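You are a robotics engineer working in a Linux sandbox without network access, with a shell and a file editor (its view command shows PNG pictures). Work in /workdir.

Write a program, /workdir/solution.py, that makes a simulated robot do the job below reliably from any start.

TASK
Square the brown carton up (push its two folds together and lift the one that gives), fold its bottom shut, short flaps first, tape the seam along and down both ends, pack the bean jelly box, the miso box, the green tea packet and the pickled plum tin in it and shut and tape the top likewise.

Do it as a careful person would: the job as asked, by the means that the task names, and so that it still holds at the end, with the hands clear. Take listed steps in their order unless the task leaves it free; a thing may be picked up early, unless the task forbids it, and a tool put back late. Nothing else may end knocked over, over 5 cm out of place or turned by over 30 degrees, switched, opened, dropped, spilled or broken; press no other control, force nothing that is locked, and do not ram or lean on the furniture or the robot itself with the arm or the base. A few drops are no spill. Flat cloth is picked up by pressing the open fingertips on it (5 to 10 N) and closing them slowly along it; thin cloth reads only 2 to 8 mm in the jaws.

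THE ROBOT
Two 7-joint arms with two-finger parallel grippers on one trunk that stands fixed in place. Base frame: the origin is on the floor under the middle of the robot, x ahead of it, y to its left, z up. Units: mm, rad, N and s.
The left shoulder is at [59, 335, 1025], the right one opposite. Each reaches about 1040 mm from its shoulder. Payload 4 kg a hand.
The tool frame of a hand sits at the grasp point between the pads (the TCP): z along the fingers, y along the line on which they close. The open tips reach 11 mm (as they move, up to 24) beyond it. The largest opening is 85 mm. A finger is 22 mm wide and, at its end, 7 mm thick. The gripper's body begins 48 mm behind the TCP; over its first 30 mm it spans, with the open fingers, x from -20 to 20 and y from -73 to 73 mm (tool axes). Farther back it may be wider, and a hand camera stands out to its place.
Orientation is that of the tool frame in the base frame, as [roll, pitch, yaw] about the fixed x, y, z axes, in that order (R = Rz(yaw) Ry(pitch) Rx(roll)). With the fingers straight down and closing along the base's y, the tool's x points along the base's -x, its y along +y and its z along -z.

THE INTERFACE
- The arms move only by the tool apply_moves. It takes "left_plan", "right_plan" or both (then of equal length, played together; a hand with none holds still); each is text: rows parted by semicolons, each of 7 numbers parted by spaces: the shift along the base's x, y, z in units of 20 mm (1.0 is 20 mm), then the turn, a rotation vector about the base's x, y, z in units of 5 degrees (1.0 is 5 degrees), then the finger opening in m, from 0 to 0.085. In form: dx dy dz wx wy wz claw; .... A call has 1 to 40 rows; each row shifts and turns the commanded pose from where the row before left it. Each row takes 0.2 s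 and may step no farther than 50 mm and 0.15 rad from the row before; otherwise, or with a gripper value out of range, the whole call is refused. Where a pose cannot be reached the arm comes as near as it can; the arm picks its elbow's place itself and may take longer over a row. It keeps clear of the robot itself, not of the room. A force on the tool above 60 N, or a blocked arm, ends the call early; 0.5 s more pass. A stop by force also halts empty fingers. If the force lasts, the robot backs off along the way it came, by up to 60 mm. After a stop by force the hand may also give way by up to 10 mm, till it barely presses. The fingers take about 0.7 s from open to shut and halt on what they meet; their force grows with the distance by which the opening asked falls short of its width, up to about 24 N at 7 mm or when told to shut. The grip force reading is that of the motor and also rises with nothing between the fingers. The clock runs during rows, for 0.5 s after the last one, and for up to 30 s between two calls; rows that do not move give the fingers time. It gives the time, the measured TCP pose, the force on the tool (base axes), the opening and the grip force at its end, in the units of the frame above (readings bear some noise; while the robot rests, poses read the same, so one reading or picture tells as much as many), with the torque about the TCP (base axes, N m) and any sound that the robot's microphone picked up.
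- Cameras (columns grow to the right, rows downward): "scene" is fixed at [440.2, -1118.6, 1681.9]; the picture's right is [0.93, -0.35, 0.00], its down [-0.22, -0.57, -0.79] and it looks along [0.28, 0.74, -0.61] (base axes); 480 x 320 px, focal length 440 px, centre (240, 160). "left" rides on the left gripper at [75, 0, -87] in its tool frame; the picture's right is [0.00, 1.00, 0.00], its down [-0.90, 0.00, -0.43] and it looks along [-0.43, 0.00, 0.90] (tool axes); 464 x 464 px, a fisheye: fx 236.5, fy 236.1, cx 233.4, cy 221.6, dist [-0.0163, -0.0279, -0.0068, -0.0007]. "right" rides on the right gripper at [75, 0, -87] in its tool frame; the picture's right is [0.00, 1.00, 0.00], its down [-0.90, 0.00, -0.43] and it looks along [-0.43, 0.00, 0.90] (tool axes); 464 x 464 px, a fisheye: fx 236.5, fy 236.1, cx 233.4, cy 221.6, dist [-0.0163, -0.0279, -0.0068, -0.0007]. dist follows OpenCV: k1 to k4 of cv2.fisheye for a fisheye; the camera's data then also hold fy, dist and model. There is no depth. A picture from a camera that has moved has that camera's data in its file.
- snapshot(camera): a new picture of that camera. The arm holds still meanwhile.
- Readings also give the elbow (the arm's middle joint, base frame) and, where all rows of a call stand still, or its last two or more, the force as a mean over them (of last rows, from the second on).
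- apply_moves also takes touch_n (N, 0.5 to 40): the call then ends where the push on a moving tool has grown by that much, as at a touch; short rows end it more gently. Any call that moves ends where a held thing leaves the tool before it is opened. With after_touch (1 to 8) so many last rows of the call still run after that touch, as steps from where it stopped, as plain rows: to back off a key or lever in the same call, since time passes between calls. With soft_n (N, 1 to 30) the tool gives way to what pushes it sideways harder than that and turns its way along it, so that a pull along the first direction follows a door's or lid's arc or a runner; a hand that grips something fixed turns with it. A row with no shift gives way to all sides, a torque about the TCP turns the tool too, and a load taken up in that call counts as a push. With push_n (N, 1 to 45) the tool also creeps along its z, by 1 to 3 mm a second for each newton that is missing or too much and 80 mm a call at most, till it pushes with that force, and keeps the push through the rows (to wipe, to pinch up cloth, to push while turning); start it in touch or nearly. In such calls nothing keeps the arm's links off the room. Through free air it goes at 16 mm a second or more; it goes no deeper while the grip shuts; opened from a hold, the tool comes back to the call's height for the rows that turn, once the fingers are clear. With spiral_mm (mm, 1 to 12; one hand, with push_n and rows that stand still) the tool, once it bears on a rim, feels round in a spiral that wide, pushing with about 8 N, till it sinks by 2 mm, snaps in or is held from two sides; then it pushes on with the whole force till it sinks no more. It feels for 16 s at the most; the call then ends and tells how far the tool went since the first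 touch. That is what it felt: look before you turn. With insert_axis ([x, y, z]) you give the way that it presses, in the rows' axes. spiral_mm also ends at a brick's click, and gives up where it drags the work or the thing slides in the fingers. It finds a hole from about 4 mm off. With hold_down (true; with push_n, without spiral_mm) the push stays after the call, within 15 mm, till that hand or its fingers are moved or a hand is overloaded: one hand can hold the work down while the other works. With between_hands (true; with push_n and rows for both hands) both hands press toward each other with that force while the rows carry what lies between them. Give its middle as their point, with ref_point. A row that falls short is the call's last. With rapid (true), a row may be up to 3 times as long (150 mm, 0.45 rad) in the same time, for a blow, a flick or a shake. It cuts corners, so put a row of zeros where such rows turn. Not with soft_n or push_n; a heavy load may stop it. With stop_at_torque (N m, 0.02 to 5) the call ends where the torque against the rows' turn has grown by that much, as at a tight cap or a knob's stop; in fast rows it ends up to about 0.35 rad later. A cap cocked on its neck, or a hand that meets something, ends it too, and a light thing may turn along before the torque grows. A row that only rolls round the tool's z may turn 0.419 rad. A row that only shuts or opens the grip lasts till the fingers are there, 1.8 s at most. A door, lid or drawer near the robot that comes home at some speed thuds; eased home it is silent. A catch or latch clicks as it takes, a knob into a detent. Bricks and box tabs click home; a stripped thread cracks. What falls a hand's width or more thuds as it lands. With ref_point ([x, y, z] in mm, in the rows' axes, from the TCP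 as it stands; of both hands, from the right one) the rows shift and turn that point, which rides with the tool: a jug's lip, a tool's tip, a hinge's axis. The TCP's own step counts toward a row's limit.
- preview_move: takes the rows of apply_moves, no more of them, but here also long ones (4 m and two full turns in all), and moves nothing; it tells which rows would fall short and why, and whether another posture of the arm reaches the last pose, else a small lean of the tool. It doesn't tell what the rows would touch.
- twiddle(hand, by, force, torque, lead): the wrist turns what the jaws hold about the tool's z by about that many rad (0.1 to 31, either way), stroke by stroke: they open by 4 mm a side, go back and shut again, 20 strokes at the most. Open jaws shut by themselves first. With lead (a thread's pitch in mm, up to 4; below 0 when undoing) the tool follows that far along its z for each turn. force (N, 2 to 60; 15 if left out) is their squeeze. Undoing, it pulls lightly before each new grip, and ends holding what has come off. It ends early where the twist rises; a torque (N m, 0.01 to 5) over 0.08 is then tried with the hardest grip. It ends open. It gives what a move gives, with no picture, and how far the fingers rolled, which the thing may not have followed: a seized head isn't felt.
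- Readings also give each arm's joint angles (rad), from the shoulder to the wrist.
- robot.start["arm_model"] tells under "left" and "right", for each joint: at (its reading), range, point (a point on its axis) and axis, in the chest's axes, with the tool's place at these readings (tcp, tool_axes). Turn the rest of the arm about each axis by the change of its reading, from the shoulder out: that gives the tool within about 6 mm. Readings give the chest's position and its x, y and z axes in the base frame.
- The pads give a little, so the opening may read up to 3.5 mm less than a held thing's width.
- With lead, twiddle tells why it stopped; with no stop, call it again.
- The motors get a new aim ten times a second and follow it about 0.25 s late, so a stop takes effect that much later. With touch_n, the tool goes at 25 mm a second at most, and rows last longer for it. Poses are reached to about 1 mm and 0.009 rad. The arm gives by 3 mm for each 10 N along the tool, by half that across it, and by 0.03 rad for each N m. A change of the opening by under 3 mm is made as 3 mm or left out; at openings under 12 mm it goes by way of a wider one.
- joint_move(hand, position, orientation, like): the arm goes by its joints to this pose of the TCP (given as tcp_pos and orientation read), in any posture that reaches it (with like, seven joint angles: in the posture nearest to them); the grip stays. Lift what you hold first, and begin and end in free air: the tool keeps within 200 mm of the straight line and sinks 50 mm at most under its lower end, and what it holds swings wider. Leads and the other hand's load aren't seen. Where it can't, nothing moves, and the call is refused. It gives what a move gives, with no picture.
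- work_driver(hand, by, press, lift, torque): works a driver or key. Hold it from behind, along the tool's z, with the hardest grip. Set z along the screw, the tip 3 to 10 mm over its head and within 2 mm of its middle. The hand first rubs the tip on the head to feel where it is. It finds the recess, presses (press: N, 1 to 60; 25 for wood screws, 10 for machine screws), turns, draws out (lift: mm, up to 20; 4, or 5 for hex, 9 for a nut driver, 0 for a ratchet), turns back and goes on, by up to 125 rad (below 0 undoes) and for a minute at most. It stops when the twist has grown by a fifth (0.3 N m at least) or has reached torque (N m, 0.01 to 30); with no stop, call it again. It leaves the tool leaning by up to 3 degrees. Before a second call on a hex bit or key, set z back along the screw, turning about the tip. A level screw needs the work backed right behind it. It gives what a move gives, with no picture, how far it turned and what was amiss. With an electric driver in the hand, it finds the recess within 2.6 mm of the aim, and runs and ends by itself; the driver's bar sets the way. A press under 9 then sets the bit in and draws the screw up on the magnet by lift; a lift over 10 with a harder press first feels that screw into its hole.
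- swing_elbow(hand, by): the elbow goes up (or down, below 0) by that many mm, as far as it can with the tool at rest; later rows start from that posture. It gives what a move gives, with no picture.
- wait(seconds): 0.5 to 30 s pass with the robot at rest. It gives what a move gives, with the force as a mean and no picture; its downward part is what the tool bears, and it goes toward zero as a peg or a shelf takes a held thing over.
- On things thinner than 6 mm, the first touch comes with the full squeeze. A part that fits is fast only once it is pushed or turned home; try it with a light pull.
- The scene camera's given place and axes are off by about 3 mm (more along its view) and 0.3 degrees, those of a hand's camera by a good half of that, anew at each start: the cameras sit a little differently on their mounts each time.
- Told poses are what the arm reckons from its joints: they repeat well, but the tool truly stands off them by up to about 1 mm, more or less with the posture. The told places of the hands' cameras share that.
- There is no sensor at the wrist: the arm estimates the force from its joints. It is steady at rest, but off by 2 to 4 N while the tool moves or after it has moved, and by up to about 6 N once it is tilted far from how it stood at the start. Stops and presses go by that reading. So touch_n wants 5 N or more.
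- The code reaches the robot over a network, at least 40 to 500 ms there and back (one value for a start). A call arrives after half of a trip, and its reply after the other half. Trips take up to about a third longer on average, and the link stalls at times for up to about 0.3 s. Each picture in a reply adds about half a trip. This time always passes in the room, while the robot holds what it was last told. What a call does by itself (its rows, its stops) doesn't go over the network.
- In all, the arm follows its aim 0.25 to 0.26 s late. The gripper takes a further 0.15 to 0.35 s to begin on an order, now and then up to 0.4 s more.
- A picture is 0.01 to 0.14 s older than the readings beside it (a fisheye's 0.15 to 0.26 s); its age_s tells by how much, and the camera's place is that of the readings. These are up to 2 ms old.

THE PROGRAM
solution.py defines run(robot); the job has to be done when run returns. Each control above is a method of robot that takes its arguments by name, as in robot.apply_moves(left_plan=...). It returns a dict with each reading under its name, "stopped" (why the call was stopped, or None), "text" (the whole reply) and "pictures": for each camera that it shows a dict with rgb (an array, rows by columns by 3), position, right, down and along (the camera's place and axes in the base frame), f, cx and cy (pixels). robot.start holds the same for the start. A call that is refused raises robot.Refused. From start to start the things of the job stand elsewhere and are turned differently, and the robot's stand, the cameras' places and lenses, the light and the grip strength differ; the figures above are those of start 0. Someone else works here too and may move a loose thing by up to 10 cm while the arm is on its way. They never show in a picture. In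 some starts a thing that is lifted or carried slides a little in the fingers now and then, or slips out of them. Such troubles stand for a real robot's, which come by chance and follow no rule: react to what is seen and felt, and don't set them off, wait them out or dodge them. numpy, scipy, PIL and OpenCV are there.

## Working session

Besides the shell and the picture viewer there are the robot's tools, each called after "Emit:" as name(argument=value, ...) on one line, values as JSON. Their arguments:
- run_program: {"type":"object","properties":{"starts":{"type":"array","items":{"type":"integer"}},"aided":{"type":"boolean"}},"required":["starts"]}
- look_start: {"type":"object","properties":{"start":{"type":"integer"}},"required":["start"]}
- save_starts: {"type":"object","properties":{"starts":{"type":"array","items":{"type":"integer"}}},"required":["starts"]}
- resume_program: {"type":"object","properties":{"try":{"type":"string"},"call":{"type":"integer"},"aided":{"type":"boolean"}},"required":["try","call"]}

Start 0 reads:
clock: 0.0
left_tcp_pos: [514.3, 176.0, 1028.6]
left_orientation: [-3.142, 0.0, -3.141]
left_force: [0.0, 0.0, 0.0]
left_wrist_torque: [0.0, 0.0, 0.0]
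left_finger_gap: 85.2
left_finger_force: 0.0
left_joint angles: [-0.18, 0.565, -0.874, 1.351, 0.428, 1.419, 2.463]
left_elbow: [276.1, 376.9, 1382.9]
right_tcp_pos: [438.1, -138.3, 1068.5]
right_orientation: [3.14, 0.0, 3.142]
right_force: [0.0, 0.0, 0.0]
right_wrist_torque: [0.0, 0.0, 0.0]
right_finger_gap: 85.2
right_finger_force: 0.0
right_joint angles: [-0.019, 0.351, -0.7, 1.443, 0.225, 1.428, 2.459]
right_elbow: [201.0, -340.0, 1420.9]
chest position: [-0.1, 0.0, 1024.6]
chest axes: [[1.0, -0.0004, 0.0], [0.0004, 1.0, 0.0], [0.0, 0.0, 1.0]]
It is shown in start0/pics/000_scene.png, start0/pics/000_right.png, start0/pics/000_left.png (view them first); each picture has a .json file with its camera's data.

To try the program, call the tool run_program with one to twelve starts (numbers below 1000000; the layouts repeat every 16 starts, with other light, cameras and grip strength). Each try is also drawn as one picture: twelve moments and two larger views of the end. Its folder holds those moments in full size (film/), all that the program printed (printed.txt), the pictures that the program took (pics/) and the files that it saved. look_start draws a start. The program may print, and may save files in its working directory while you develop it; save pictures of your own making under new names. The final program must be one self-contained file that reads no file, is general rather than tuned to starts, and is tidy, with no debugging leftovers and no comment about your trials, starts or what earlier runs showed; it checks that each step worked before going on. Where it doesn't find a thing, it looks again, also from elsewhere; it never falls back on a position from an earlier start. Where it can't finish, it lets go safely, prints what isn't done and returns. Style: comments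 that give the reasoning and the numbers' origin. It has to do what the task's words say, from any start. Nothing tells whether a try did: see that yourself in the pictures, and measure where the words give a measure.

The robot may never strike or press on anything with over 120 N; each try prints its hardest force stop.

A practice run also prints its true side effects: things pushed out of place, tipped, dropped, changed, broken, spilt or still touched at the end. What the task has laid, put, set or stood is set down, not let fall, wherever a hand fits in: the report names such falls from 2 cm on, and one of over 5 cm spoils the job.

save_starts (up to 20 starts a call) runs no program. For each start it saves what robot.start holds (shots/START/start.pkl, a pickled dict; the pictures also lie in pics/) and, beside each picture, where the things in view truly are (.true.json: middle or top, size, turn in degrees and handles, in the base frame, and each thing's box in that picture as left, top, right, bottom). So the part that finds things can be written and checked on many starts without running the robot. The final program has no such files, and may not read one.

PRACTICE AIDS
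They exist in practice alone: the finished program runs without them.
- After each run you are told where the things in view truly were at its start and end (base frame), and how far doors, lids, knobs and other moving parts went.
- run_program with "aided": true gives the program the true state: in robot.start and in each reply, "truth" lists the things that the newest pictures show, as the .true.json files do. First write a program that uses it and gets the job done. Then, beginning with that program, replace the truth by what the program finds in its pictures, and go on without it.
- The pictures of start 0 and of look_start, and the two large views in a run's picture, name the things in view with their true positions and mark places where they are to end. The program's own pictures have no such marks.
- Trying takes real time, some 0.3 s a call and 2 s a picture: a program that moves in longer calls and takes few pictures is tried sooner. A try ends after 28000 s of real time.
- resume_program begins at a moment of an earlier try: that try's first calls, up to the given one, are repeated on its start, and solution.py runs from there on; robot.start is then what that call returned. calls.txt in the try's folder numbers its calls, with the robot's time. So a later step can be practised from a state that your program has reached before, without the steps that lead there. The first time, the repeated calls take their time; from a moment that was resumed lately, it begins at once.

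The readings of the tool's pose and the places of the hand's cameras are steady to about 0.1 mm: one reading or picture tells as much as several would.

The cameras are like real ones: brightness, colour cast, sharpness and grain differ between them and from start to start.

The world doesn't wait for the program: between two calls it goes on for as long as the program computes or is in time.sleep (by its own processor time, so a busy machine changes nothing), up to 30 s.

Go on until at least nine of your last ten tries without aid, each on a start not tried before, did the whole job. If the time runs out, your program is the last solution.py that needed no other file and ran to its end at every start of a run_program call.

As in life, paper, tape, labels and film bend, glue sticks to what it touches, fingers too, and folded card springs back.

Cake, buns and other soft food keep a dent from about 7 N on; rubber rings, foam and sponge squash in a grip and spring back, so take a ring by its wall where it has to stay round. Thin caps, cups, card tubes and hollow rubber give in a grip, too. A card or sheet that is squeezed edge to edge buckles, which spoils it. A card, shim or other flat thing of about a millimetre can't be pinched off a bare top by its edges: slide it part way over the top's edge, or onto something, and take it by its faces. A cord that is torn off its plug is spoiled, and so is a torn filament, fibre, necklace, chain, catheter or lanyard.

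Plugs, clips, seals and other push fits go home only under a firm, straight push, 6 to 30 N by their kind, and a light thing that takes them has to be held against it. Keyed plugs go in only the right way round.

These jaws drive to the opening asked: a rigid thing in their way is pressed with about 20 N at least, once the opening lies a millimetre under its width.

```bash
cd /workdir; ls -laR . | head -50; cat start0/pics/*.json; nproc; free -g; python3 -V
```

```text
.:
total 16
drwxr-xr-x  4 agent agent 4096 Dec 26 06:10 .
drwxr-xr-x 22 root  root  4096 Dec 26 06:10 ..
drwxr-xr-x  2 agent agent 4096 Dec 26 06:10 pics
drwxr-xr-x  3 agent agent 4096 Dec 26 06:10 start0

./pics:
total 8
drwxr-xr-x 2 agent agent 4096 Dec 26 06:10 .
drwxr-xr-x 4 agent agent 4096 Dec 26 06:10 ..

./start0:
total 12
drwxr-xr-x 3 agent agent 4096 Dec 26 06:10 .
drwxr-xr-x 4 agent agent 4096 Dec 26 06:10 ..
drwxr-xr-x 2 agent agent 4096 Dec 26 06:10 pics

./start0/pics:
total 932
drwxr-xr-x 2 agent agent   4096 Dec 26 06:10 .
drwxr-xr-x 3 agent agent   4096 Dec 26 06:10 ..
-rw-r--r-- 1 agent agent    274 Jan  1  1970 000_left.json
-rw-r--r-- 1 agent agent 345353 Jan  1  1970 000_left.png
-rw-r--r-- 1 agent agent    273 Jan  1  1970 000_right.json
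-rw-r--r-- 1 agent agent 288837 Jan  1  1970 000_right.png
-rw-r--r-- 1 agent agent    198 Jan  1  1970 000_scene.json
-rw-r--r-- 1 agent agent 292364 Jan  1  1970 000_scene.png
{"position": [438.8, 176.7, 1116.1], "right": [0.0023, 1.0, -0.0014], "down": [0.9034, -0.0015, 0.4288], "along": [0.4288, -0.0022, -0.9034], "f": 236.5, "cx": 233.4, "cy": 221.6, "fy": 236.1, "dist": [-0.0163, -0.0279, -0.0068, -0.0007], "model": "fisheye", "age_s": 0.231}{"position": [364.1, -137.3, 1155.4], "right": [0.0024, 1.0, -0.0001], "down": [0.9033, -0.0021, 0.429], "along": [0.429, -0.0011, -0.9033], "f": 236.5, "cx": 233.4, "cy": 221.6, "fy": 236.1, "dist": [-0.0163, -0.0279, -0.0068, -0.0007], "model": "fisheye", "age_s": 0.229}{"position": [440.2, -1118.6, 1681.9], "right": [0.9349, -0.3549, 0.0], "down": [-0.2159, -0.5686, -0.7938], "along": [0.2817, 0.7421, -0.6082], "f": 439.6, "cx": 240.0, "cy": 160.0, "age_s": 0.076}2
               total        used        free      shared  buff/cache   available
Mem:               3           0           3           0           0           3
Swap:              0           0           0
Python 3.13.15
```

View /workdir/start0/pics/000_scene.png

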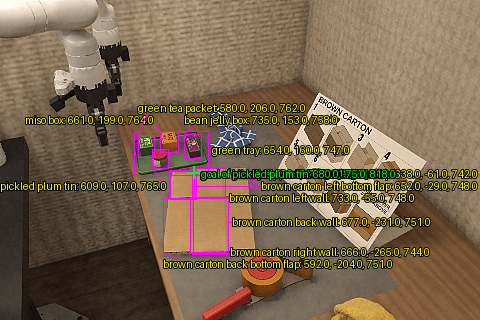

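View /workdir/start0/pics/000_left.png

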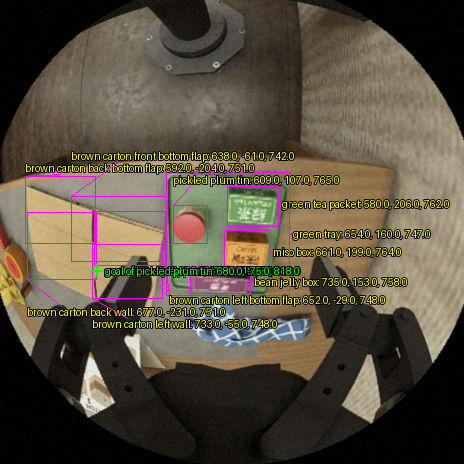

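View /workdir/start0/pics/000_right.png

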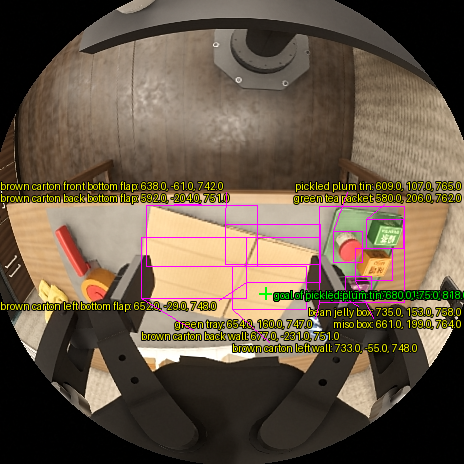

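Emit:
save_starts(starts=[0,1,2,3,4,5,6,7,8,9,10,11,12,13,14,15])

```text
shots/0: start.pkl, pics/000_scene.true.json, pics/000_right.true.json, pics/000_left.true.json
shots/1: start.pkl, pics/000_scene.true.json, pics/000_right.true.json, pics/000_left.true.json
shots/2: start.pkl, pics/000_scene.true.json, pics/000_right.true.json, pics/000_left.true.json
shots/3: start.pkl, pics/000_scene.true.json, pics/000_right.true.json, pics/000_left.true.json
shots/4: start.pkl, pics/000_scene.true.json, pics/000_right.true.json, pics/000_left.true.json
shots/5: start.pkl, pics/000_scene.true.json, pics/000_right.true.json, pics/000_left.true.json
shots/6: start.pkl, pics/000_scene.true.json, pics/000_right.true.json, pics/000_left.true.json
shots/7: start.pkl, pics/000_scene.true.json, pics/000_right.true.json, pics/000_left.true.json
shots/8: start.pkl, pics/000_scene.true.json, pics/000_right.true.json, pics/000_left.true.json
shots/9: start.pkl, pics/000_scene.true.json, pics/000_right.true.json, pics/000_left.true.json
shots/10: start.pkl, pics/000_scene.true.json, pics/000_right.true.json, pics/000_left.true.json
shots/11: start.pkl, pics/000_scene.true.json, pics/000_right.true.json, pics/000_left.true.json
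shots/12: start.pkl, pics/000_scene.true.json, pics/000_right.true.json, pics/000_left.true.json
shots/13: start.pkl, pics/000_scene.true.json, pics/000_right.true.json, pics/000_left.true.json
shots/14: start.pkl, pics/000_scene.true.json, pics/000_right.true.json, pics/000_left.true.json
shots/15: start.pkl, pics/000_scene.true.json, pics/000_right.true.json, pics/000_left.true.json
```

Emit:
look_start(start=1)

```text
clock: 0.0
left_tcp_pos: [475.9, 262.9, 1024.7]
left_orientation: [3.141, 0.0, -3.142]
left_force: [0.0, 0.0, 0.0]
left_wrist_torque: [0.0, 0.0, 0.0]
left_finger_gap: 85.3
left_finger_force: 0.1
left_joint angles: [-0.159, 0.325, -0.431, 1.571, 0.14, 1.276, 2.847]
left_elbow: [189.1, 356.9, 1424.0]
right_tcp_pos: [420.9, -185.2, 1068.5]
right_orientation: [3.14, 0.0, 3.14]
right_force: [0.0, 0.0, 0.0]
right_wrist_torque: [0.0, 0.0, 0.0]
right_finger_gap: 85.3
right_finger_force: 0.0
right_joint angles: [-0.253, 0.286, -0.838, 1.55, 0.215, 1.4, 2.541]
right_elbow: [168.9, -366.1, 1430.0]
chest position: [-0.1, 0.0, 1024.8]
chest axes: [[1.0, -0.0004, 0.0], [0.0004, 1.0, 0.0], [0.0, 0.0, 1.0]]
pictures: runs/002_start1/pics/000_scene.png, runs/002_start1/pics/000_right.png, runs/002_start1/pics/000_left.png
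```

```bash
cd /workdir; ls shots/0 shots/0/pics; python3 -c "
import pickle,json
s=pickle.load(open('shots/0/start.pkl','rb'))
for k,v in s.items():
    if k=='pictures': print(k,{c:{kk:(vv.shape if hasattr(vv,'shape') else vv) for kk,vv in p.items()} for c,p in v.items()})
    else: print(k,v)
"; cat shots/0/pics/000_scene.true.json; python3 -m pip list 2>/dev/null
```

```text
shots/0:
pics
start.pkl

shots/0/pics:
000_left.json
000_left.png
000_left.true.json
000_right.json
000_right.png
000_right.true.json
000_scene.json
000_scene.png
000_scene.true.json
stopped None
text clock: 0.0
left_tcp_pos: [514.3, 176.0, 1028.6]
left_orientation: [-3.142, 0.0, -3.141]
left_force: [0.0, 0.0, 0.0]
left_wrist_torque: [0.0, 0.0, 0.0]
left_finger_gap: 85.2
left_finger_force: 0.0
left_joint angles: [-0.18, 0.565, -0.874, 1.351, 0.428, 1.419, 2.463]
left_elbow: [276.1, 376.9, 1382.9]
right_tcp_pos: [438.1, -138.3, 1068.5]
right_orientation: [3.14, 0.0, 3.142]
right_force: [0.0, 0.0, 0.0]
right_wrist_torque: [0.0, 0.0, 0.0]
right_finger_gap: 85.2
right_finger_force: 0.0
right_joint angles: [-0.019, 0.351, -0.7, 1.443, 0.225, 1.428, 2.459]
right_elbow: [201.0, -340.0, 1420.9]
chest position: [-0.1, 0.0, 1024.6]
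chest axes: [[1.0, -0.0004, 0.0], [0.0004, 1.0, 0.0], [0.0, 0.0, 1.0]]
clock 0.0
left_tcp_pos [514.3, 176.0, 1028.6]
left_orientation [-3.142, 0.0, -3.141]
left_force [0.0, 0.0, 0.0]
left_wrist_torque [0.0, 0.0, 0.0]
left_finger_gap 85.2
left_finger_force 0.0
left_joint angles [-0.18, 0.565, -0.874, 1.351, 0.428, 1.419, 2.463]
left_elbow [276.1, 376.9, 1382.9]
right_tcp_pos [438.1, -138.3, 1068.5]
right_orientation [3.14, 0.0, 3.142]
right_force [0.0, 0.0, 0.0]
right_wrist_torque [0.0, 0.0, 0.0]
right_finger_gap 85.2
right_finger_force 0.0
right_joint angles [-0.019, 0.351, -0.7, 1.443, 0.225, 1.428, 2.459]
right_elbow [201.0, -340.0, 1420.9]
chest position [-0.1, 0.0, 1024.6]
chest axes [[1.0, -0.0004, 0.0], [0.0004, 1.0, 0.0], [0.0, 0.0, 1.0]]
pictures {'scene': {'position': (3,), 'right': (3,), 'down': (3,), 'along': (3,), 'f': 439.6, 'cx': 240.0, 'cy': 160.0, 'age_s': 0.076, 'rgb': (320, 480, 3)}, 'right': {'position': (3,), 'right': (3,), 'down': (3,), 'along': (3,), 'f': 236.5, 'cx': 233.4, 'cy': 221.6, 'fy': 236.1, 'dist': (4,), 'model': 'fisheye', 'age_s': 0.229, 'rgb': (464, 464, 3)}, 'left': {'position': (3,), 'right': (3,), 'down': (3,), 'along': (3,), 'f': 236.5, 'cx': 233.4, 'cy': 221.6, 'fy': 236.1, 'dist': (4,), 'model': 'fisheye', 'age_s': 0.231, 'rgb': (464, 464, 3)}}
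arm_model {'left': {'at': [-0.17977, 0.56496, -0.87511, 1.35106, 0.42778, 1.41965, 2.46179], 'range': [[-3.05433, 3.05433], [-2.19911, 2.19911], [-3.05433, 3.05433], [0.03491, 2.53073], [-3.05433, 3.05433], [-2.04204, 2.04204], [-3.05433, 3.05433]], 'point': [[60.0, 330.0, -128.4], [59.0, 335.3, 0.0], [168.7, 361.7, 177.7], [276.2, 377.1, 358.0], [433.1, 242.8, 329.2], [514.4, 176.8, 313.2], [514.2, 176.5, 145.8]], 'axis': [[0.0, 0.0, -1.0], [-0.1789, 0.9839, 0.0], [0.5267, 0.0958, 0.8446], [0.5232, 0.7466, -0.4109], [0.7686, -0.6217, -0.1507], [0.6287, 0.7776, -0.0009], [-0.0006, -0.0006, -1.0]], 'slides': [False, False, False, False, False, False, False], 'tcp': [514.1, 176.4, 3.7], 'tool_axes': [[-1.0, 0.0002, 0.0006], [0.0002, 1.0, -0.0006], [-0.0006, -0.0006, -1.0]]}, 'right': {'at': [-0.0192, 0.35116, -0.699, 1.44321, 0.22445, 1.42838, 2.45969], 'range': [[-3.05433, 3.05433], [-2.19911, 2.19911], [-3.05433, 3.05433], [0.03491, 2.53073], [-3.05433, 3.05433], [-2.04204, 2.04204], [-3.05433, 3.05433]], 'point': [[60.0, -330.0, -128.4], [59.9, -335.4, 0.0], [132.1, -343.1, 197.5], [200.8, -339.6, 396.5], [357.2, -204.6, 368.3], [438.6, -138.4, 353.3], [438.3, -138.1, 185.9]], 'axis': [[0.0, 0.0, 1.0], [0.0192, 0.9998, 0.0], [-0.344, 0.0066, -0.9389], [-0.5894, 0.7769, 0.2214], [-0.7687, -0.6236, 0.1418], [-0.6299, 0.7767, 0.0011], [0.0006, -0.0009, 1.0]], 'slides': [False, False, False, False, False, False, False], 'tcp': [438.3, -138.0, 43.8], 'tool_axes': [[-1.0, 0.0005, 0.0006], [0.0005, 1.0, 0.0009], [-0.0006, 0.0009, -1.0]]}}
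{"time_s": 0.0, "things": [{"name": "bean jelly box", "centre": [735.0, 153.0, 758.0], "size": [110.0, 38.0, 28.0], "yaw": -95.0, "tilt": 0, "foot_top_z": [744.0, 772.0], "box": [184, 134, 201, 158]}, {"name": "brown carton inside", "top": [680.0, -75.0, 818.0], "size": [208.0, 138.0], "yaw": -108.0}, {"name": "miso box", "centre": [661.0, 199.0, 764.0], "size": [70.0, 52.0, 40.0], "yaw": -95.0, "tilt": 0, "foot_top_z": [744.0, 784.0], "box": [160, 131, 178, 152]}, {"name": "green tea packet", "centre": [580.0, 206.0, 762.0], "size": [75.0, 48.0, 36.0], "yaw": -95.0, "tilt": 0, "foot_top_z": [744.0, 780.0], "box": [138, 135, 154, 157]}, {"name": "pickled plum tin", "centre": [609.0, 107.0, 765.0], "size": [52.0, 52.0, 43.0], "yaw": -95.0, "tilt": 0, "foot_top_z": [744.0, 787.0], "box": [152, 149, 168, 168]}, {"name": "green tray", "centre": [654.0, 160.0, 747.0], "size": [200.0, 240.0, 14.0], "yaw": -95.0, "tilt": 0, "foot_top_z": [740.0, 754.0], "box": [134, 131, 208, 175]}, {"name": "brown carton back bottom flap", "centre": [592.0, -204.0, 751.0], "handles": [[553.0, -229.0, 751.0]], "moves": "turns", "axis": [-0.31, -0.95, 0.0], "pivot": [628.0, -215.0, 751.0], "now": 0.0, "shut_open": [90.0, 0.0], "box": [163, 198, 193, 253]}, {"name": "brown carton left bottom flap", "centre": [652.0, -29.0, 748.0], "handles": [[617.0, -43.0, 749.0]], "moves": "turns", "axis": [-0.31, -0.95, 0.03], "pivot": [689.0, -41.0, 748.0], "now": 0.0, "shut_open": [90.0, 0.0], "box": [170, 170, 196, 199]}, {"name": "brown carton front bottom flap", "centre": [638.0, -61.0, 742.0], "handles": [[621.0, -18.0, 742.0]], "moves": "turns", "axis": [0.31, 0.95, 0.0], "pivot": [674.0, -73.0, 742.0], "now": 0.0, "shut_open": [90.0, 0.0], "box": [169, 171, 192, 199]}, {"name": "brown carton back wall",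 "centre": [677.0, -231.0, 751.0], "moves": "turns", "axis": [-0.95, 0.31, 0.0], "pivot": [643.0, -336.0, 749.0], "now": 178.0, "shut_open": [90.0, 0.0], "box": [190, 197, 228, 253]}, {"name": "brown carton right wall", "centre": [666.0, -265.0, 744.0], "moves": "turns", "axis": [-0.95, 0.31, 0.0], "pivot": [689.0, -193.0, 743.0], "now": 2.0, "shut_open": [90.0, 0.0], "box": [192, 252, 226, 254]}, {"name": "brown carton left wall", "centre": [733.0, -55.0, 748.0], "moves": "turns", "axis": [-0.95, 0.31, 0.0], "pivot": [710.0, -126.0, 749.0], "now": 2.0, "shut_open": [90.0, 0.0], "box": [194, 168, 225, 198]}]}
```

```bash
cd /workdir; mkdir -p tmp; python3 -c "
from PIL import Image
W=Image.new('RGB',(480*4,320*4))
for i in range(16):
    W.paste(Image.open(f'shots/{i}/pics/000_scene.png'),((i%4)*480,(i//4)*320))
W.save('tmp/all_scene.png')
Image.open('shots/0/pics/000_scene.png').resize((1440,960),Image.LANCZOS).save('tmp/s0.png')
"
```

```text
(no output)
```

View /workdir/tmp/all_scene.png

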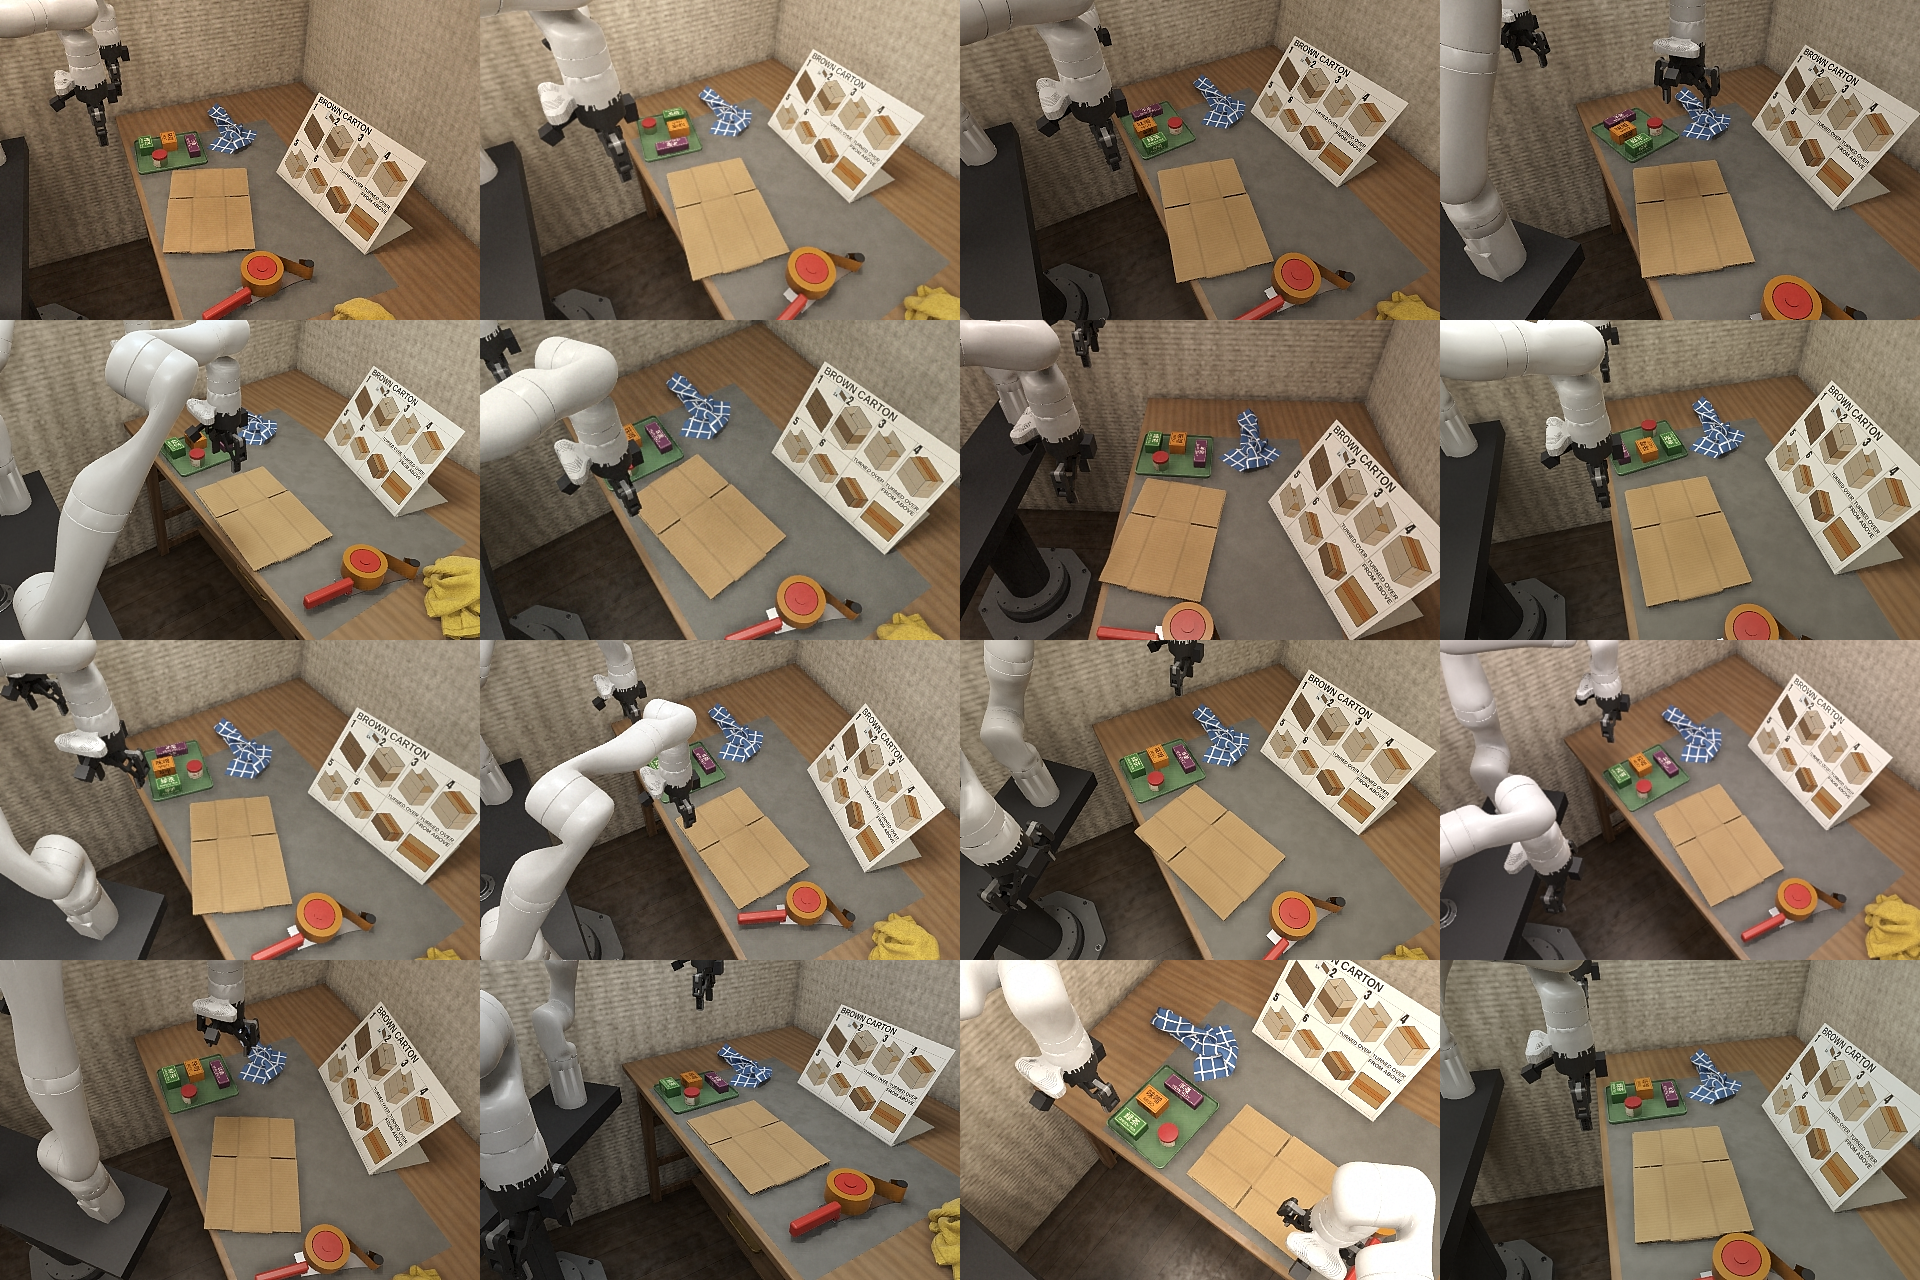

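View /workdir/tmp/s0.png

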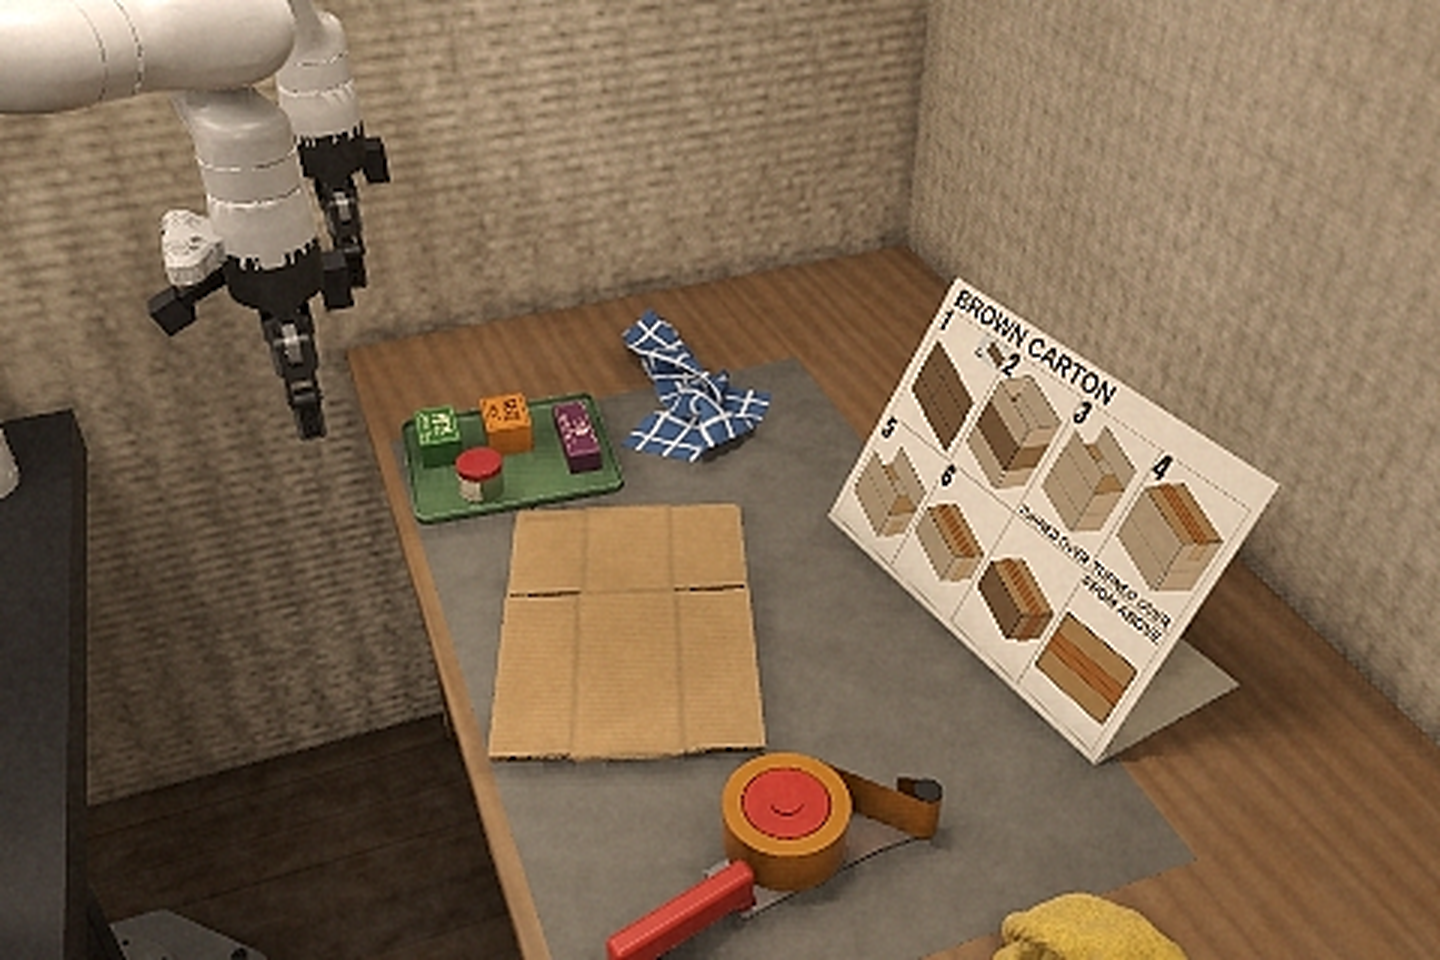

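```bash
cd /workdir; python3 -c "
import json
names={}
for i in range(16):
    T={}
    for c in ['scene','left','right']:
        for t in json.load(open(f'shots/{i}/pics/000_{c}.true.json'))['things']:
            t.pop('box',None)
            T[t['name']]=t
    for n,t in T.items(): names.setdefault(n,[]).append((i,t))
for n,l in names.items():
    print('==',n,len(l))
    for i,t in l[:16 if n in('brown carton inside','green tray') or 'tape' in n else 2]:
        print(i,{k:v for k,v in t.items() if k!='name'})
"; python3 -c "
import numpy,scipy,cv2,PIL;print(numpy.__version__,scipy.__version__,cv2.__version__,PIL.__version__)
try:
    import matplotlib;print('mpl')
except Exception as e: print(e)
"
```

```text
== bean jelly box 16
0 {'centre': [735.0, 153.0, 758.0], 'size': [110.0, 38.0, 28.0], 'yaw': -95.0, 'tilt': 0, 'foot_top_z': [744.0, 772.0]}
1 {'centre': [635.0, 127.0, 758.0], 'size': [110.0, 38.0, 28.0], 'yaw': 168.0, 'tilt': 0, 'foot_top_z': [744.0, 772.0]}
== brown carton inside 16
0 {'top': [680.0, -75.0, 818.0], 'size': [208.0, 138.0], 'yaw': -108.0}
1 {'top': [623.0, -94.0, 818.0], 'size': [208.0, 138.0], 'yaw': -104.0}
2 {'top': [614.0, -125.0, 818.0], 'size': [208.0, 138.0], 'yaw': -104.0}
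3 {'top': [391.0, -584.0, 818.0], 'size': [208.0, 138.0], 'yaw': -150.0}
4 {'top': [613.0, -27.0, 818.0], 'size': [208.0, 138.0], 'yaw': -94.0}
5 {'top': [642.0, -87.0, 818.0], 'size': [208.0, 138.0], 'yaw': -82.0}
6 {'top': [625.0, -87.0, 818.0], 'size': [208.0, 138.0], 'yaw': -100.0}
7 {'top': [635.0, -105.0, 818.0], 'size': [208.0, 138.0], 'yaw': -90.0}
8 {'top': [398.0, -538.0, 818.0], 'size': [208.0, 138.0], 'yaw': -159.0}
9 {'top': [629.0, -141.0, 818.0], 'size': [208.0, 138.0], 'yaw': -85.0}
10 {'top': [520.0, 316.0, 818.0], 'size': [208.0, 138.0], 'yaw': -28.0}
11 {'top': [604.0, 382.0, 818.0], 'size': [208.0, 138.0], 'yaw': -53.0}
12 {'top': [362.0, -600.0, 818.0], 'size': [208.0, 138.0], 'yaw': -161.0}
13 {'top': [594.0, 304.0, 818.0], 'size': [208.0, 138.0], 'yaw': -45.0}
14 {'top': [639.0, -112.0, 818.0], 'size': [208.0, 138.0], 'yaw': -93.0}
15 {'top': [667.0, -130.0, 818.0], 'size': [208.0, 138.0], 'yaw': -96.0}
== miso box 16
0 {'centre': [661.0, 199.0, 764.0], 'size': [70.0, 52.0, 40.0], 'yaw': -95.0, 'tilt': 0, 'foot_top_z': [744.0, 784.0]}
1 {'centre': [691.0, 195.0, 764.0], 'size': [70.0, 52.0, 40.0], 'yaw': 168.0, 'tilt': 0, 'foot_top_z': [744.0, 784.0]}
== green tea packet 16
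0 {'centre': [580.0, 206.0, 762.0], 'size': [75.0, 48.0, 36.0], 'yaw': -95.0, 'tilt': 0, 'foot_top_z': [744.0, 780.0]}
1 {'centre': [708.0, 275.0, 762.0], 'size': [75.0, 48.0, 36.0], 'yaw': 168.0, 'tilt': 0, 'foot_top_z': [744.0, 780.0]}
== pickled plum tin 16
0 {'centre': [609.0, 107.0, 765.0], 'size': [52.0, 52.0, 43.0], 'yaw': -95.0, 'tilt': 0, 'foot_top_z': [744.0, 787.0]}
1 {'centre': [606.0, 258.0, 765.0], 'size': [52.0, 52.0, 43.0], 'yaw': 168.0, 'tilt': 0, 'foot_top_z': [744.0, 787.0]}
== green tray 15
0 {'centre': [654.0, 160.0, 747.0], 'size': [200.0, 240.0, 14.0], 'yaw': -95.0, 'tilt': 0, 'foot_top_z': [740.0, 754.0]}
1 {'centre': [653.0, 207.0, 747.0], 'size': [200.0, 240.0, 14.0], 'yaw': 168.0, 'tilt': 0, 'foot_top_z': [740.0, 754.0]}
2 {'centre': [631.0, 184.0, 747.0], 'size': [200.0, 240.0, 14.0], 'yaw': 3.0, 'tilt': 0, 'foot_top_z': [740.0, 754.0]}
4 {'centre': [659.0, 261.0, 747.0], 'size': [200.0, 240.0, 14.0], 'yaw': -91.0, 'tilt': 0, 'foot_top_z': [740.0, 754.0]}
5 {'centre': [641.0, 154.0, 747.0], 'size': [200.0, 240.0, 14.0], 'yaw': -91.0, 'tilt': 0, 'foot_top_z': [740.0, 754.0]}
6 {'centre': [646.0, 144.0, 747.0], 'size': [200.0, 240.0, 14.0], 'yaw': -92.0, 'tilt': 0, 'foot_top_z': [740.0, 754.0]}
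7 {'centre': [645.0, 185.0, 747.0], 'size': [200.0, 240.0, 14.0], 'yaw': 100.0, 'tilt': 0, 'foot_top_z': [740.0, 754.0]}
8 {'centre': [598.0, -329.0, 747.0], 'size': [200.0, 240.0, 14.0], 'yaw': -57.0, 'tilt': 0, 'foot_top_z': [740.0, 754.0]}
9 {'centre': [649.0, 134.0, 747.0], 'size': [200.0, 240.0, 14.0], 'yaw': -89.0, 'tilt': 0, 'foot_top_z': [740.0, 754.0]}
10 {'centre': [377.0, 541.0, 747.0], 'size': [200.0, 240.0, 14.0], 'yaw': -46.0, 'tilt': 0, 'foot_top_z': [740.0, 754.0]}
11 {'centre': [422.0, 564.0, 747.0], 'size': [200.0, 240.0, 14.0], 'yaw': -47.0, 'tilt': 0, 'foot_top_z': [740.0, 754.0]}
12 {'centre': [545.0, -373.0, 747.0], 'size': [200.0, 240.0, 14.0], 'yaw': -138.0, 'tilt': 0, 'foot_top_z': [740.0, 754.0]}
13 {'centre': [431.0, 502.0, 747.0], 'size': [200.0, 240.0, 14.0], 'yaw': -45.0, 'tilt': 0, 'foot_top_z': [740.0, 754.0]}
14 {'centre': [655.0, 146.0, 747.0], 'size': [200.0, 240.0, 14.0], 'yaw': -94.0, 'tilt': 0, 'foot_top_z': [740.0, 754.0]}
15 {'centre': [653.0, 139.0, 747.0], 'size': [200.0, 240.0, 14.0], 'yaw': -90.0, 'tilt': 0, 'foot_top_z': [740.0, 754.0]}
== brown carton back bottom flap 14
0 {'centre': [592.0, -204.0, 751.0], 'handles': [[553.0, -229.0, 751.0]], 'moves': 'turns', 'axis': [-0.31, -0.95, 0.0], 'pivot': [628.0, -215.0, 751.0], 'now': 0.0, 'shut_open': [90.0, 0.0]}
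1 {'centre': [545.0, -230.0, 751.0], 'handles': [[508.0, -258.0, 751.0]], 'moves': 'turns', 'axis': [-0.23, -0.97, 0.0], 'pivot': [582.0, -239.0, 751.0], 'now': 0.0, 'shut_open': [90.0, 0.0]}
== brown carton left bottom flap 16
0 {'centre': [652.0, -29.0, 748.0], 'handles': [[617.0, -43.0, 749.0]], 'moves': 'turns', 'axis': [-0.31, -0.95, 0.03], 'pivot': [689.0, -41.0, 748.0], 'now': 0.0, 'shut_open': [90.0, 0.0]}
1 {'centre': [592.0, -51.0, 748.0], 'handles': [[558.0, -67.0, 749.0]], 'moves': 'turns', 'axis': [-0.23, -0.97, 0.03], 'pivot': [629.0, -60.0, 748.0], 'now': 0.0, 'shut_open': [90.0, 0.0]}
== brown carton front bottom flap 16
0 {'centre': [638.0, -61.0, 742.0], 'handles': [[621.0, -18.0, 742.0]], 'moves': 'turns', 'axis': [0.31, 0.95, 0.0], 'pivot': [674.0, -73.0, 742.0], 'now': 0.0, 'shut_open': [90.0, 0.0]}
1 {'centre': [580.0, -84.0, 742.0], 'handles': [[559.0, -42.0, 742.0]], 'moves': 'turns', 'axis': [0.23, 0.97, 0.0], 'pivot': [617.0, -93.0, 742.0], 'now': 0.0, 'shut_open': [90.0, 0.0]}
== brown carton back wall 13
0 {'centre': [677.0, -231.0, 751.0], 'moves': 'turns', 'axis': [-0.95, 0.31, 0.0], 'pivot': [643.0, -336.0, 749.0], 'now': 178.0, 'shut_open': [90.0, 0.0]}
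1 {'centre': [631.0, -251.0, 751.0], 'moves': 'turns', 'axis': [-0.97, 0.23, 0.0], 'pivot': [605.0, -358.0, 749.0], 'now': 178.0, 'shut_open': [90.0, 0.0]}
== brown carton right wall 4
0 {'centre': [666.0, -265.0, 744.0], 'moves': 'turns', 'axis': [-0.95, 0.31, 0.0], 'pivot': [689.0, -193.0, 743.0], 'now': 2.0, 'shut_open': [90.0, 0.0]}
3 {'centre': [254.0, -716.0, 744.0], 'moves': 'turns', 'axis': [-0.51, 0.86, 0.0], 'pivot': [319.0, -678.0, 743.0], 'now': 2.0, 'shut_open': [90.0, 0.0]}
== brown carton left wall 16
0 {'centre': [733.0, -55.0, 748.0], 'moves': 'turns', 'axis': [-0.95, 0.31, 0.0], 'pivot': [710.0, -126.0, 749.0], 'now': 2.0, 'shut_open': [90.0, 0.0]}
1 {'centre': [675.0, -71.0, 748.0], 'moves': 'turns', 'axis': [-0.97, 0.23, 0.0], 'pivot': [657.0, -144.0, 749.0], 'now': 2.0, 'shut_open': [90.0, 0.0]}
== brown carton back top flap 11
1 {'centre': [718.0, -271.0, 751.0], 'handles': [[747.0, -278.0, 751.0]], 'moves': 'turns', 'axis': [0.23, 0.97, 0.0], 'pivot': [681.0, -263.0, 751.0], 'now': 0.0, 'shut_open': [90.0, 0.0]}
2 {'centre': [708.0, -302.0, 751.0], 'handles': [[737.0, -309.0, 751.0]], 'moves': 'turns', 'axis': [0.24, 0.97, 0.0], 'pivot': [671.0, -293.0, 751.0], 'now': 0.0, 'shut_open': [90.0, 0.0]}
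== brown carton 6
2 {'centre': [657.0, -136.0, 742.0], 'size': [220.0, 101.0, 4.0], 'yaw': -104.0, 'tilt': 0, 'foot_top_z': [740.0, 743.0]}
3 {'centre': [414.0, -622.0, 742.0], 'size': [220.0, 101.0, 4.0], 'yaw': -150.0, 'tilt': 0, 'foot_top_z': [740.0, 743.0]}
== brown carton left top flap 12
3 {'centre': [487.0, -678.0, 748.0], 'handles': [[502.0, -703.0, 748.0]], 'moves': 'turns', 'axis': [0.86, 0.51, -0.03], 'pivot': [468.0, -645.0, 748.0], 'now': 0.0, 'shut_open': [90.0, 0.0]}
4 {'centre': [745.0, -1.0, 748.0], 'handles': [[774.0, -3.0, 748.0]], 'moves': 'turns', 'axis': [0.07, 1.0, -0.03], 'pivot': [706.0, 2.0, 748.0], 'now': 0.0, 'shut_open': [90.0, 0.0]}
== brown carton front top flap 11
3 {'centre': [459.0, -699.0, 742.0], 'handles': [[474.0, -724.0, 742.0]], 'moves': 'turns', 'axis': [-0.86, -0.51, 0.0], 'pivot': [439.0, -666.0, 742.0], 'now': 0.0, 'shut_open': [90.0, 0.0]}
4 {'centre': [746.0, -36.0, 742.0], 'handles': [[776.0, -38.0, 742.0]], 'moves': 'turns', 'axis': [-0.07, -1.0, 0.0], 'pivot': [708.0, -34.0, 742.0], 'now': 0.0, 'shut_open': [90.0, 0.0]}
== brown carton right top flap 1
3 {'centre': [297.0, -789.0, 744.0], 'handles': [[312.0, -815.0, 744.0]], 'moves': 'turns', 'axis': [-0.86, -0.51, 0.03], 'pivot': [278.0, -756.0, 744.0], 'now': -0.0, 'shut_open': [90.0, 0.0]}
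== red tape gun 4
4 {'centre': [705.0, -434.0, 769.0], 'size': [307.0, 125.0, 58.0], 'yaw': -8.0, 'tilt': 0, 'foot_top_z': [740.0, 798.0], 'handles': [[610.0, -439.0, 769.0]]}
6 {'centre': [688.0, -453.0, 769.0], 'size': [307.0, 125.0, 58.0], 'yaw': -4.0, 'tilt': 0, 'foot_top_z': [740.0, 798.0], 'handles': [[594.0, -463.0, 769.0]]}
9 {'centre': [699.0, -475.0, 769.0], 'size': [307.0, 125.0, 58.0], 'yaw': -22.0, 'tilt': 0, 'foot_top_z': [740.0, 798.0], 'handles': [[605.0, -455.0, 769.0]]}
14 {'centre': [716.0, -436.0, 769.0], 'size': [307.0, 125.0, 58.0], 'yaw': -3.0, 'tilt': 0, 'foot_top_z': [740.0, 798.0], 'handles': [[622.0, -447.0, 769.0]]}
== brown carton right bottom flap 3
8 {'centre': [211.0, -569.0, 744.0], 'handles': [[222.0, -532.0, 744.0]], 'moves': 'turns', 'axis': [0.93, 0.37, -0.03], 'pivot': [225.0, -604.0, 744.0], 'now': -0.0, 'shut_open': [90.0, 0.0]}
12 {'centre': [174.0, -622.0, 744.0], 'handles': [[187.0, -586.0, 744.0]], 'moves': 'turns', 'axis': [0.94, 0.33, -0.03], 'pivot': [186.0, -658.0, 744.0], 'now': -0.0, 'shut_open': [90.0, 0.0]}
== tea towel 3
10 {'centre': [504.0, 763.0, 757.0], 'corners': [[626.0, 696.0, 754.0], [440.0, 880.0, 741.0], [391.0, 829.0, 751.0], [492.0, 620.0, 741.0]], 'top_z': 801.0, 'own_corners': [[440.0, 880.0, 741.0], [486.0, 794.0, 741.0], [492.0, 620.0, 741.0], [617.0, 796.0, 741.0]], 'lies_open': 0.3}
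11 {'centre': [539.0, 798.0, 757.0], 'corners': [[662.0, 731.0, 754.0], [476.0, 916.0, 741.0], [426.0, 864.0, 751.0], [527.0, 655.0, 741.0]], 'top_z': 801.0, 'own_corners': [[476.0, 916.0, 741.0], [522.0, 830.0, 741.0], [527.0, 655.0, 741.0], [652.0, 832.0, 741.0]], 'lies_open': 0.3}
2.3.5 1.16.1 4.12.0 12.3.0
No module named 'matplotlib'
```

```bash
cd /workdir; python3 -c "
from PIL import Image
for c in ['left','right']:
    W=Image.new('RGB',(464*4,464*4))
    for i in range(16):
        W.paste(Image.open(f'shots/{i}/pics/000_{c}.png'),((i%4)*464,(i//4)*464))
    W.save(f'tmp/all_{c}.png')
import pickle
for i in range(16):
    s=pickle.load(open(f'shots/{i}/start.pkl','rb'))
    print(i,s['left_tcp_pos'],s['left_orientation'],s['right_tcp_pos'],s['right_orientation'],s['chest position'],s['pictures']['scene']['position'],s['pictures']['scene']['f'],s['pictures']['scene']['along'])
"
```

```text
0 [514.3, 176.0, 1028.6] [-3.142, 0.0, -3.141] [438.1, -138.3, 1068.5] [3.14, 0.0, 3.142] [-0.1, 0.0, 1024.6] [  440.2 -1118.6  1681.9] 439.6 [ 0.2817  0.7421 -0.6082]
1 [475.9, 262.9, 1024.7] [3.141, 0.0, -3.142] [420.9, -185.2, 1068.5] [3.14, 0.0, 3.14] [-0.1, 0.0, 1024.8] [ 379.7 -624.  1470.2] 309.0 [ 0.3596  0.6065 -0.7091]
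2 [492.8, 228.5, 994.7] [3.141, 0.0, 3.141] [427.6, -170.0, 1076.8] [3.141, 0.0, 3.14] [-0.1, 0.1, 1024.7] [ 397.7 -633.6 1537.1] 317.6 [ 0.2925  0.5836 -0.7575]
3 [534.8, -94.6, 983.2] [3.141, 0.0, 3.142] [430.6, -629.6, 1016.2] [3.141, 0.0, -3.142] [0.0, -0.0, 1024.5] [-224.7 -869.  1436.4] 350.0 [ 0.7137  0.2788 -0.6426]
4 [515.1, 303.0, 998.1] [-3.142, 0.002, 3.142] [528.4, -124.9, 1008.6] [3.14, 0.0, -3.141] [-0.0, 0.1, 1024.8] [  89.8 -850.6 1647.2] 439.6 [ 0.4215  0.6385 -0.644 ]
5 [423.4, 178.0, 1082.9] [-3.141, 0.0, 3.14] [520.2, -157.0, 1014.9] [3.14, 0.0, -3.142] [-0.0, -0.0, 1024.8] [ 451.8 -621.1 1680.2] 398.5 [ 0.3109  0.4832 -0.8185]
6 [425.6, 173.7, 1077.5] [-3.141, 0.0, -3.141] [487.8, -239.0, 1003.7] [-3.141, 0.001, 3.141] [-0.0, -0.0, 1024.9] [ 769.3 -765.4 1556.1] 368.0 [-0.0324  0.6977 -0.7156]
7 [560.8, 280.6, 980.3] [-3.138, 0.002, -3.142] [508.8, -191.0, 979.8] [-3.141, 0.0, -3.141] [0.0, 0.0, 1024.8] [ 542.7 -719.6 1524.5] 359.1 [ 0.1711  0.673  -0.7196]
8 [454.5, -70.4, 1054.0] [3.142, 0.0, -3.141] [260.9, -378.3, 1068.6] [-3.142, 0.0, -3.138] [0.1, -0.2, 1024.8] [-181.9 -770.9 1652. ] 364.5 [ 0.6106  0.1657 -0.7744]
9 [517.0, 167.4, 1003.2] [-3.142, 0.0, 3.14] [509.8, -188.3, 987.7] [-3.141, 0.002, -3.142] [0.3, -0.3, 1024.9] [ 286.6 -823.  1895.9] 439.6 [ 0.2839  0.5431 -0.7903]
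10 [428.8, 655.6, 1017.8] [3.142, 0.0, 3.141] [376.3, 3.2, 1052.9] [-3.14, 0.0, 3.142] [-0.0, 0.2, 1024.8] [ 732.1 -134.6 1640. ] 346.7 [-0.1748  0.5378 -0.8247]
11 [352.8, 526.2, 1010.2] [-3.141, -0.002, -3.14] [376.1, 5.4, 1053.8] [3.141, 0.0, -3.14] [0.0, 0.1, 1025.0] [ 674.9 -344.3 1933.9] 439.6 [-0.0853  0.5654 -0.8204]
12 [375.0, -33.3, 1047.5] [-3.141, 0.0, -3.142] [426.3, -548.3, 1082.9] [-3.142, 0.0, 3.141] [-0.1, 0.0, 1024.8] [-160.5 -806.6 1695.9] 363.9 [ 0.5329  0.2088 -0.82  ]
13 [469.3, 504.3, 1060.3] [-3.142, 0.0, 3.141] [499.1, -334.9, 983.2] [-3.141, 0.0, 3.141] [-0.2, 0.3, 1024.7] [ 824.6 -609.3 1437.7] 395.3 [-0.2219  0.795  -0.5646]
14 [513.2, 180.7, 1046.0] [-3.141, 0.0, -3.141] [551.1, -299.6, 988.1] [3.14, 0.0, 3.138] [0.0, 0.0, 1024.9] [ 342.3 -204.1 1755.6] 416.2 [ 0.3245  0.2424 -0.9143]
15 [512.0, 180.6, 1038.4] [3.141, 0.0, -3.142] [499.6, -214.6, 984.6] [-3.141, 0.002, -3.142] [-0.2, -0.1, 1024.9] [ 555.7 -826.8 1423.7] 367.2 [ 0.1694  0.77   -0.6152]
```

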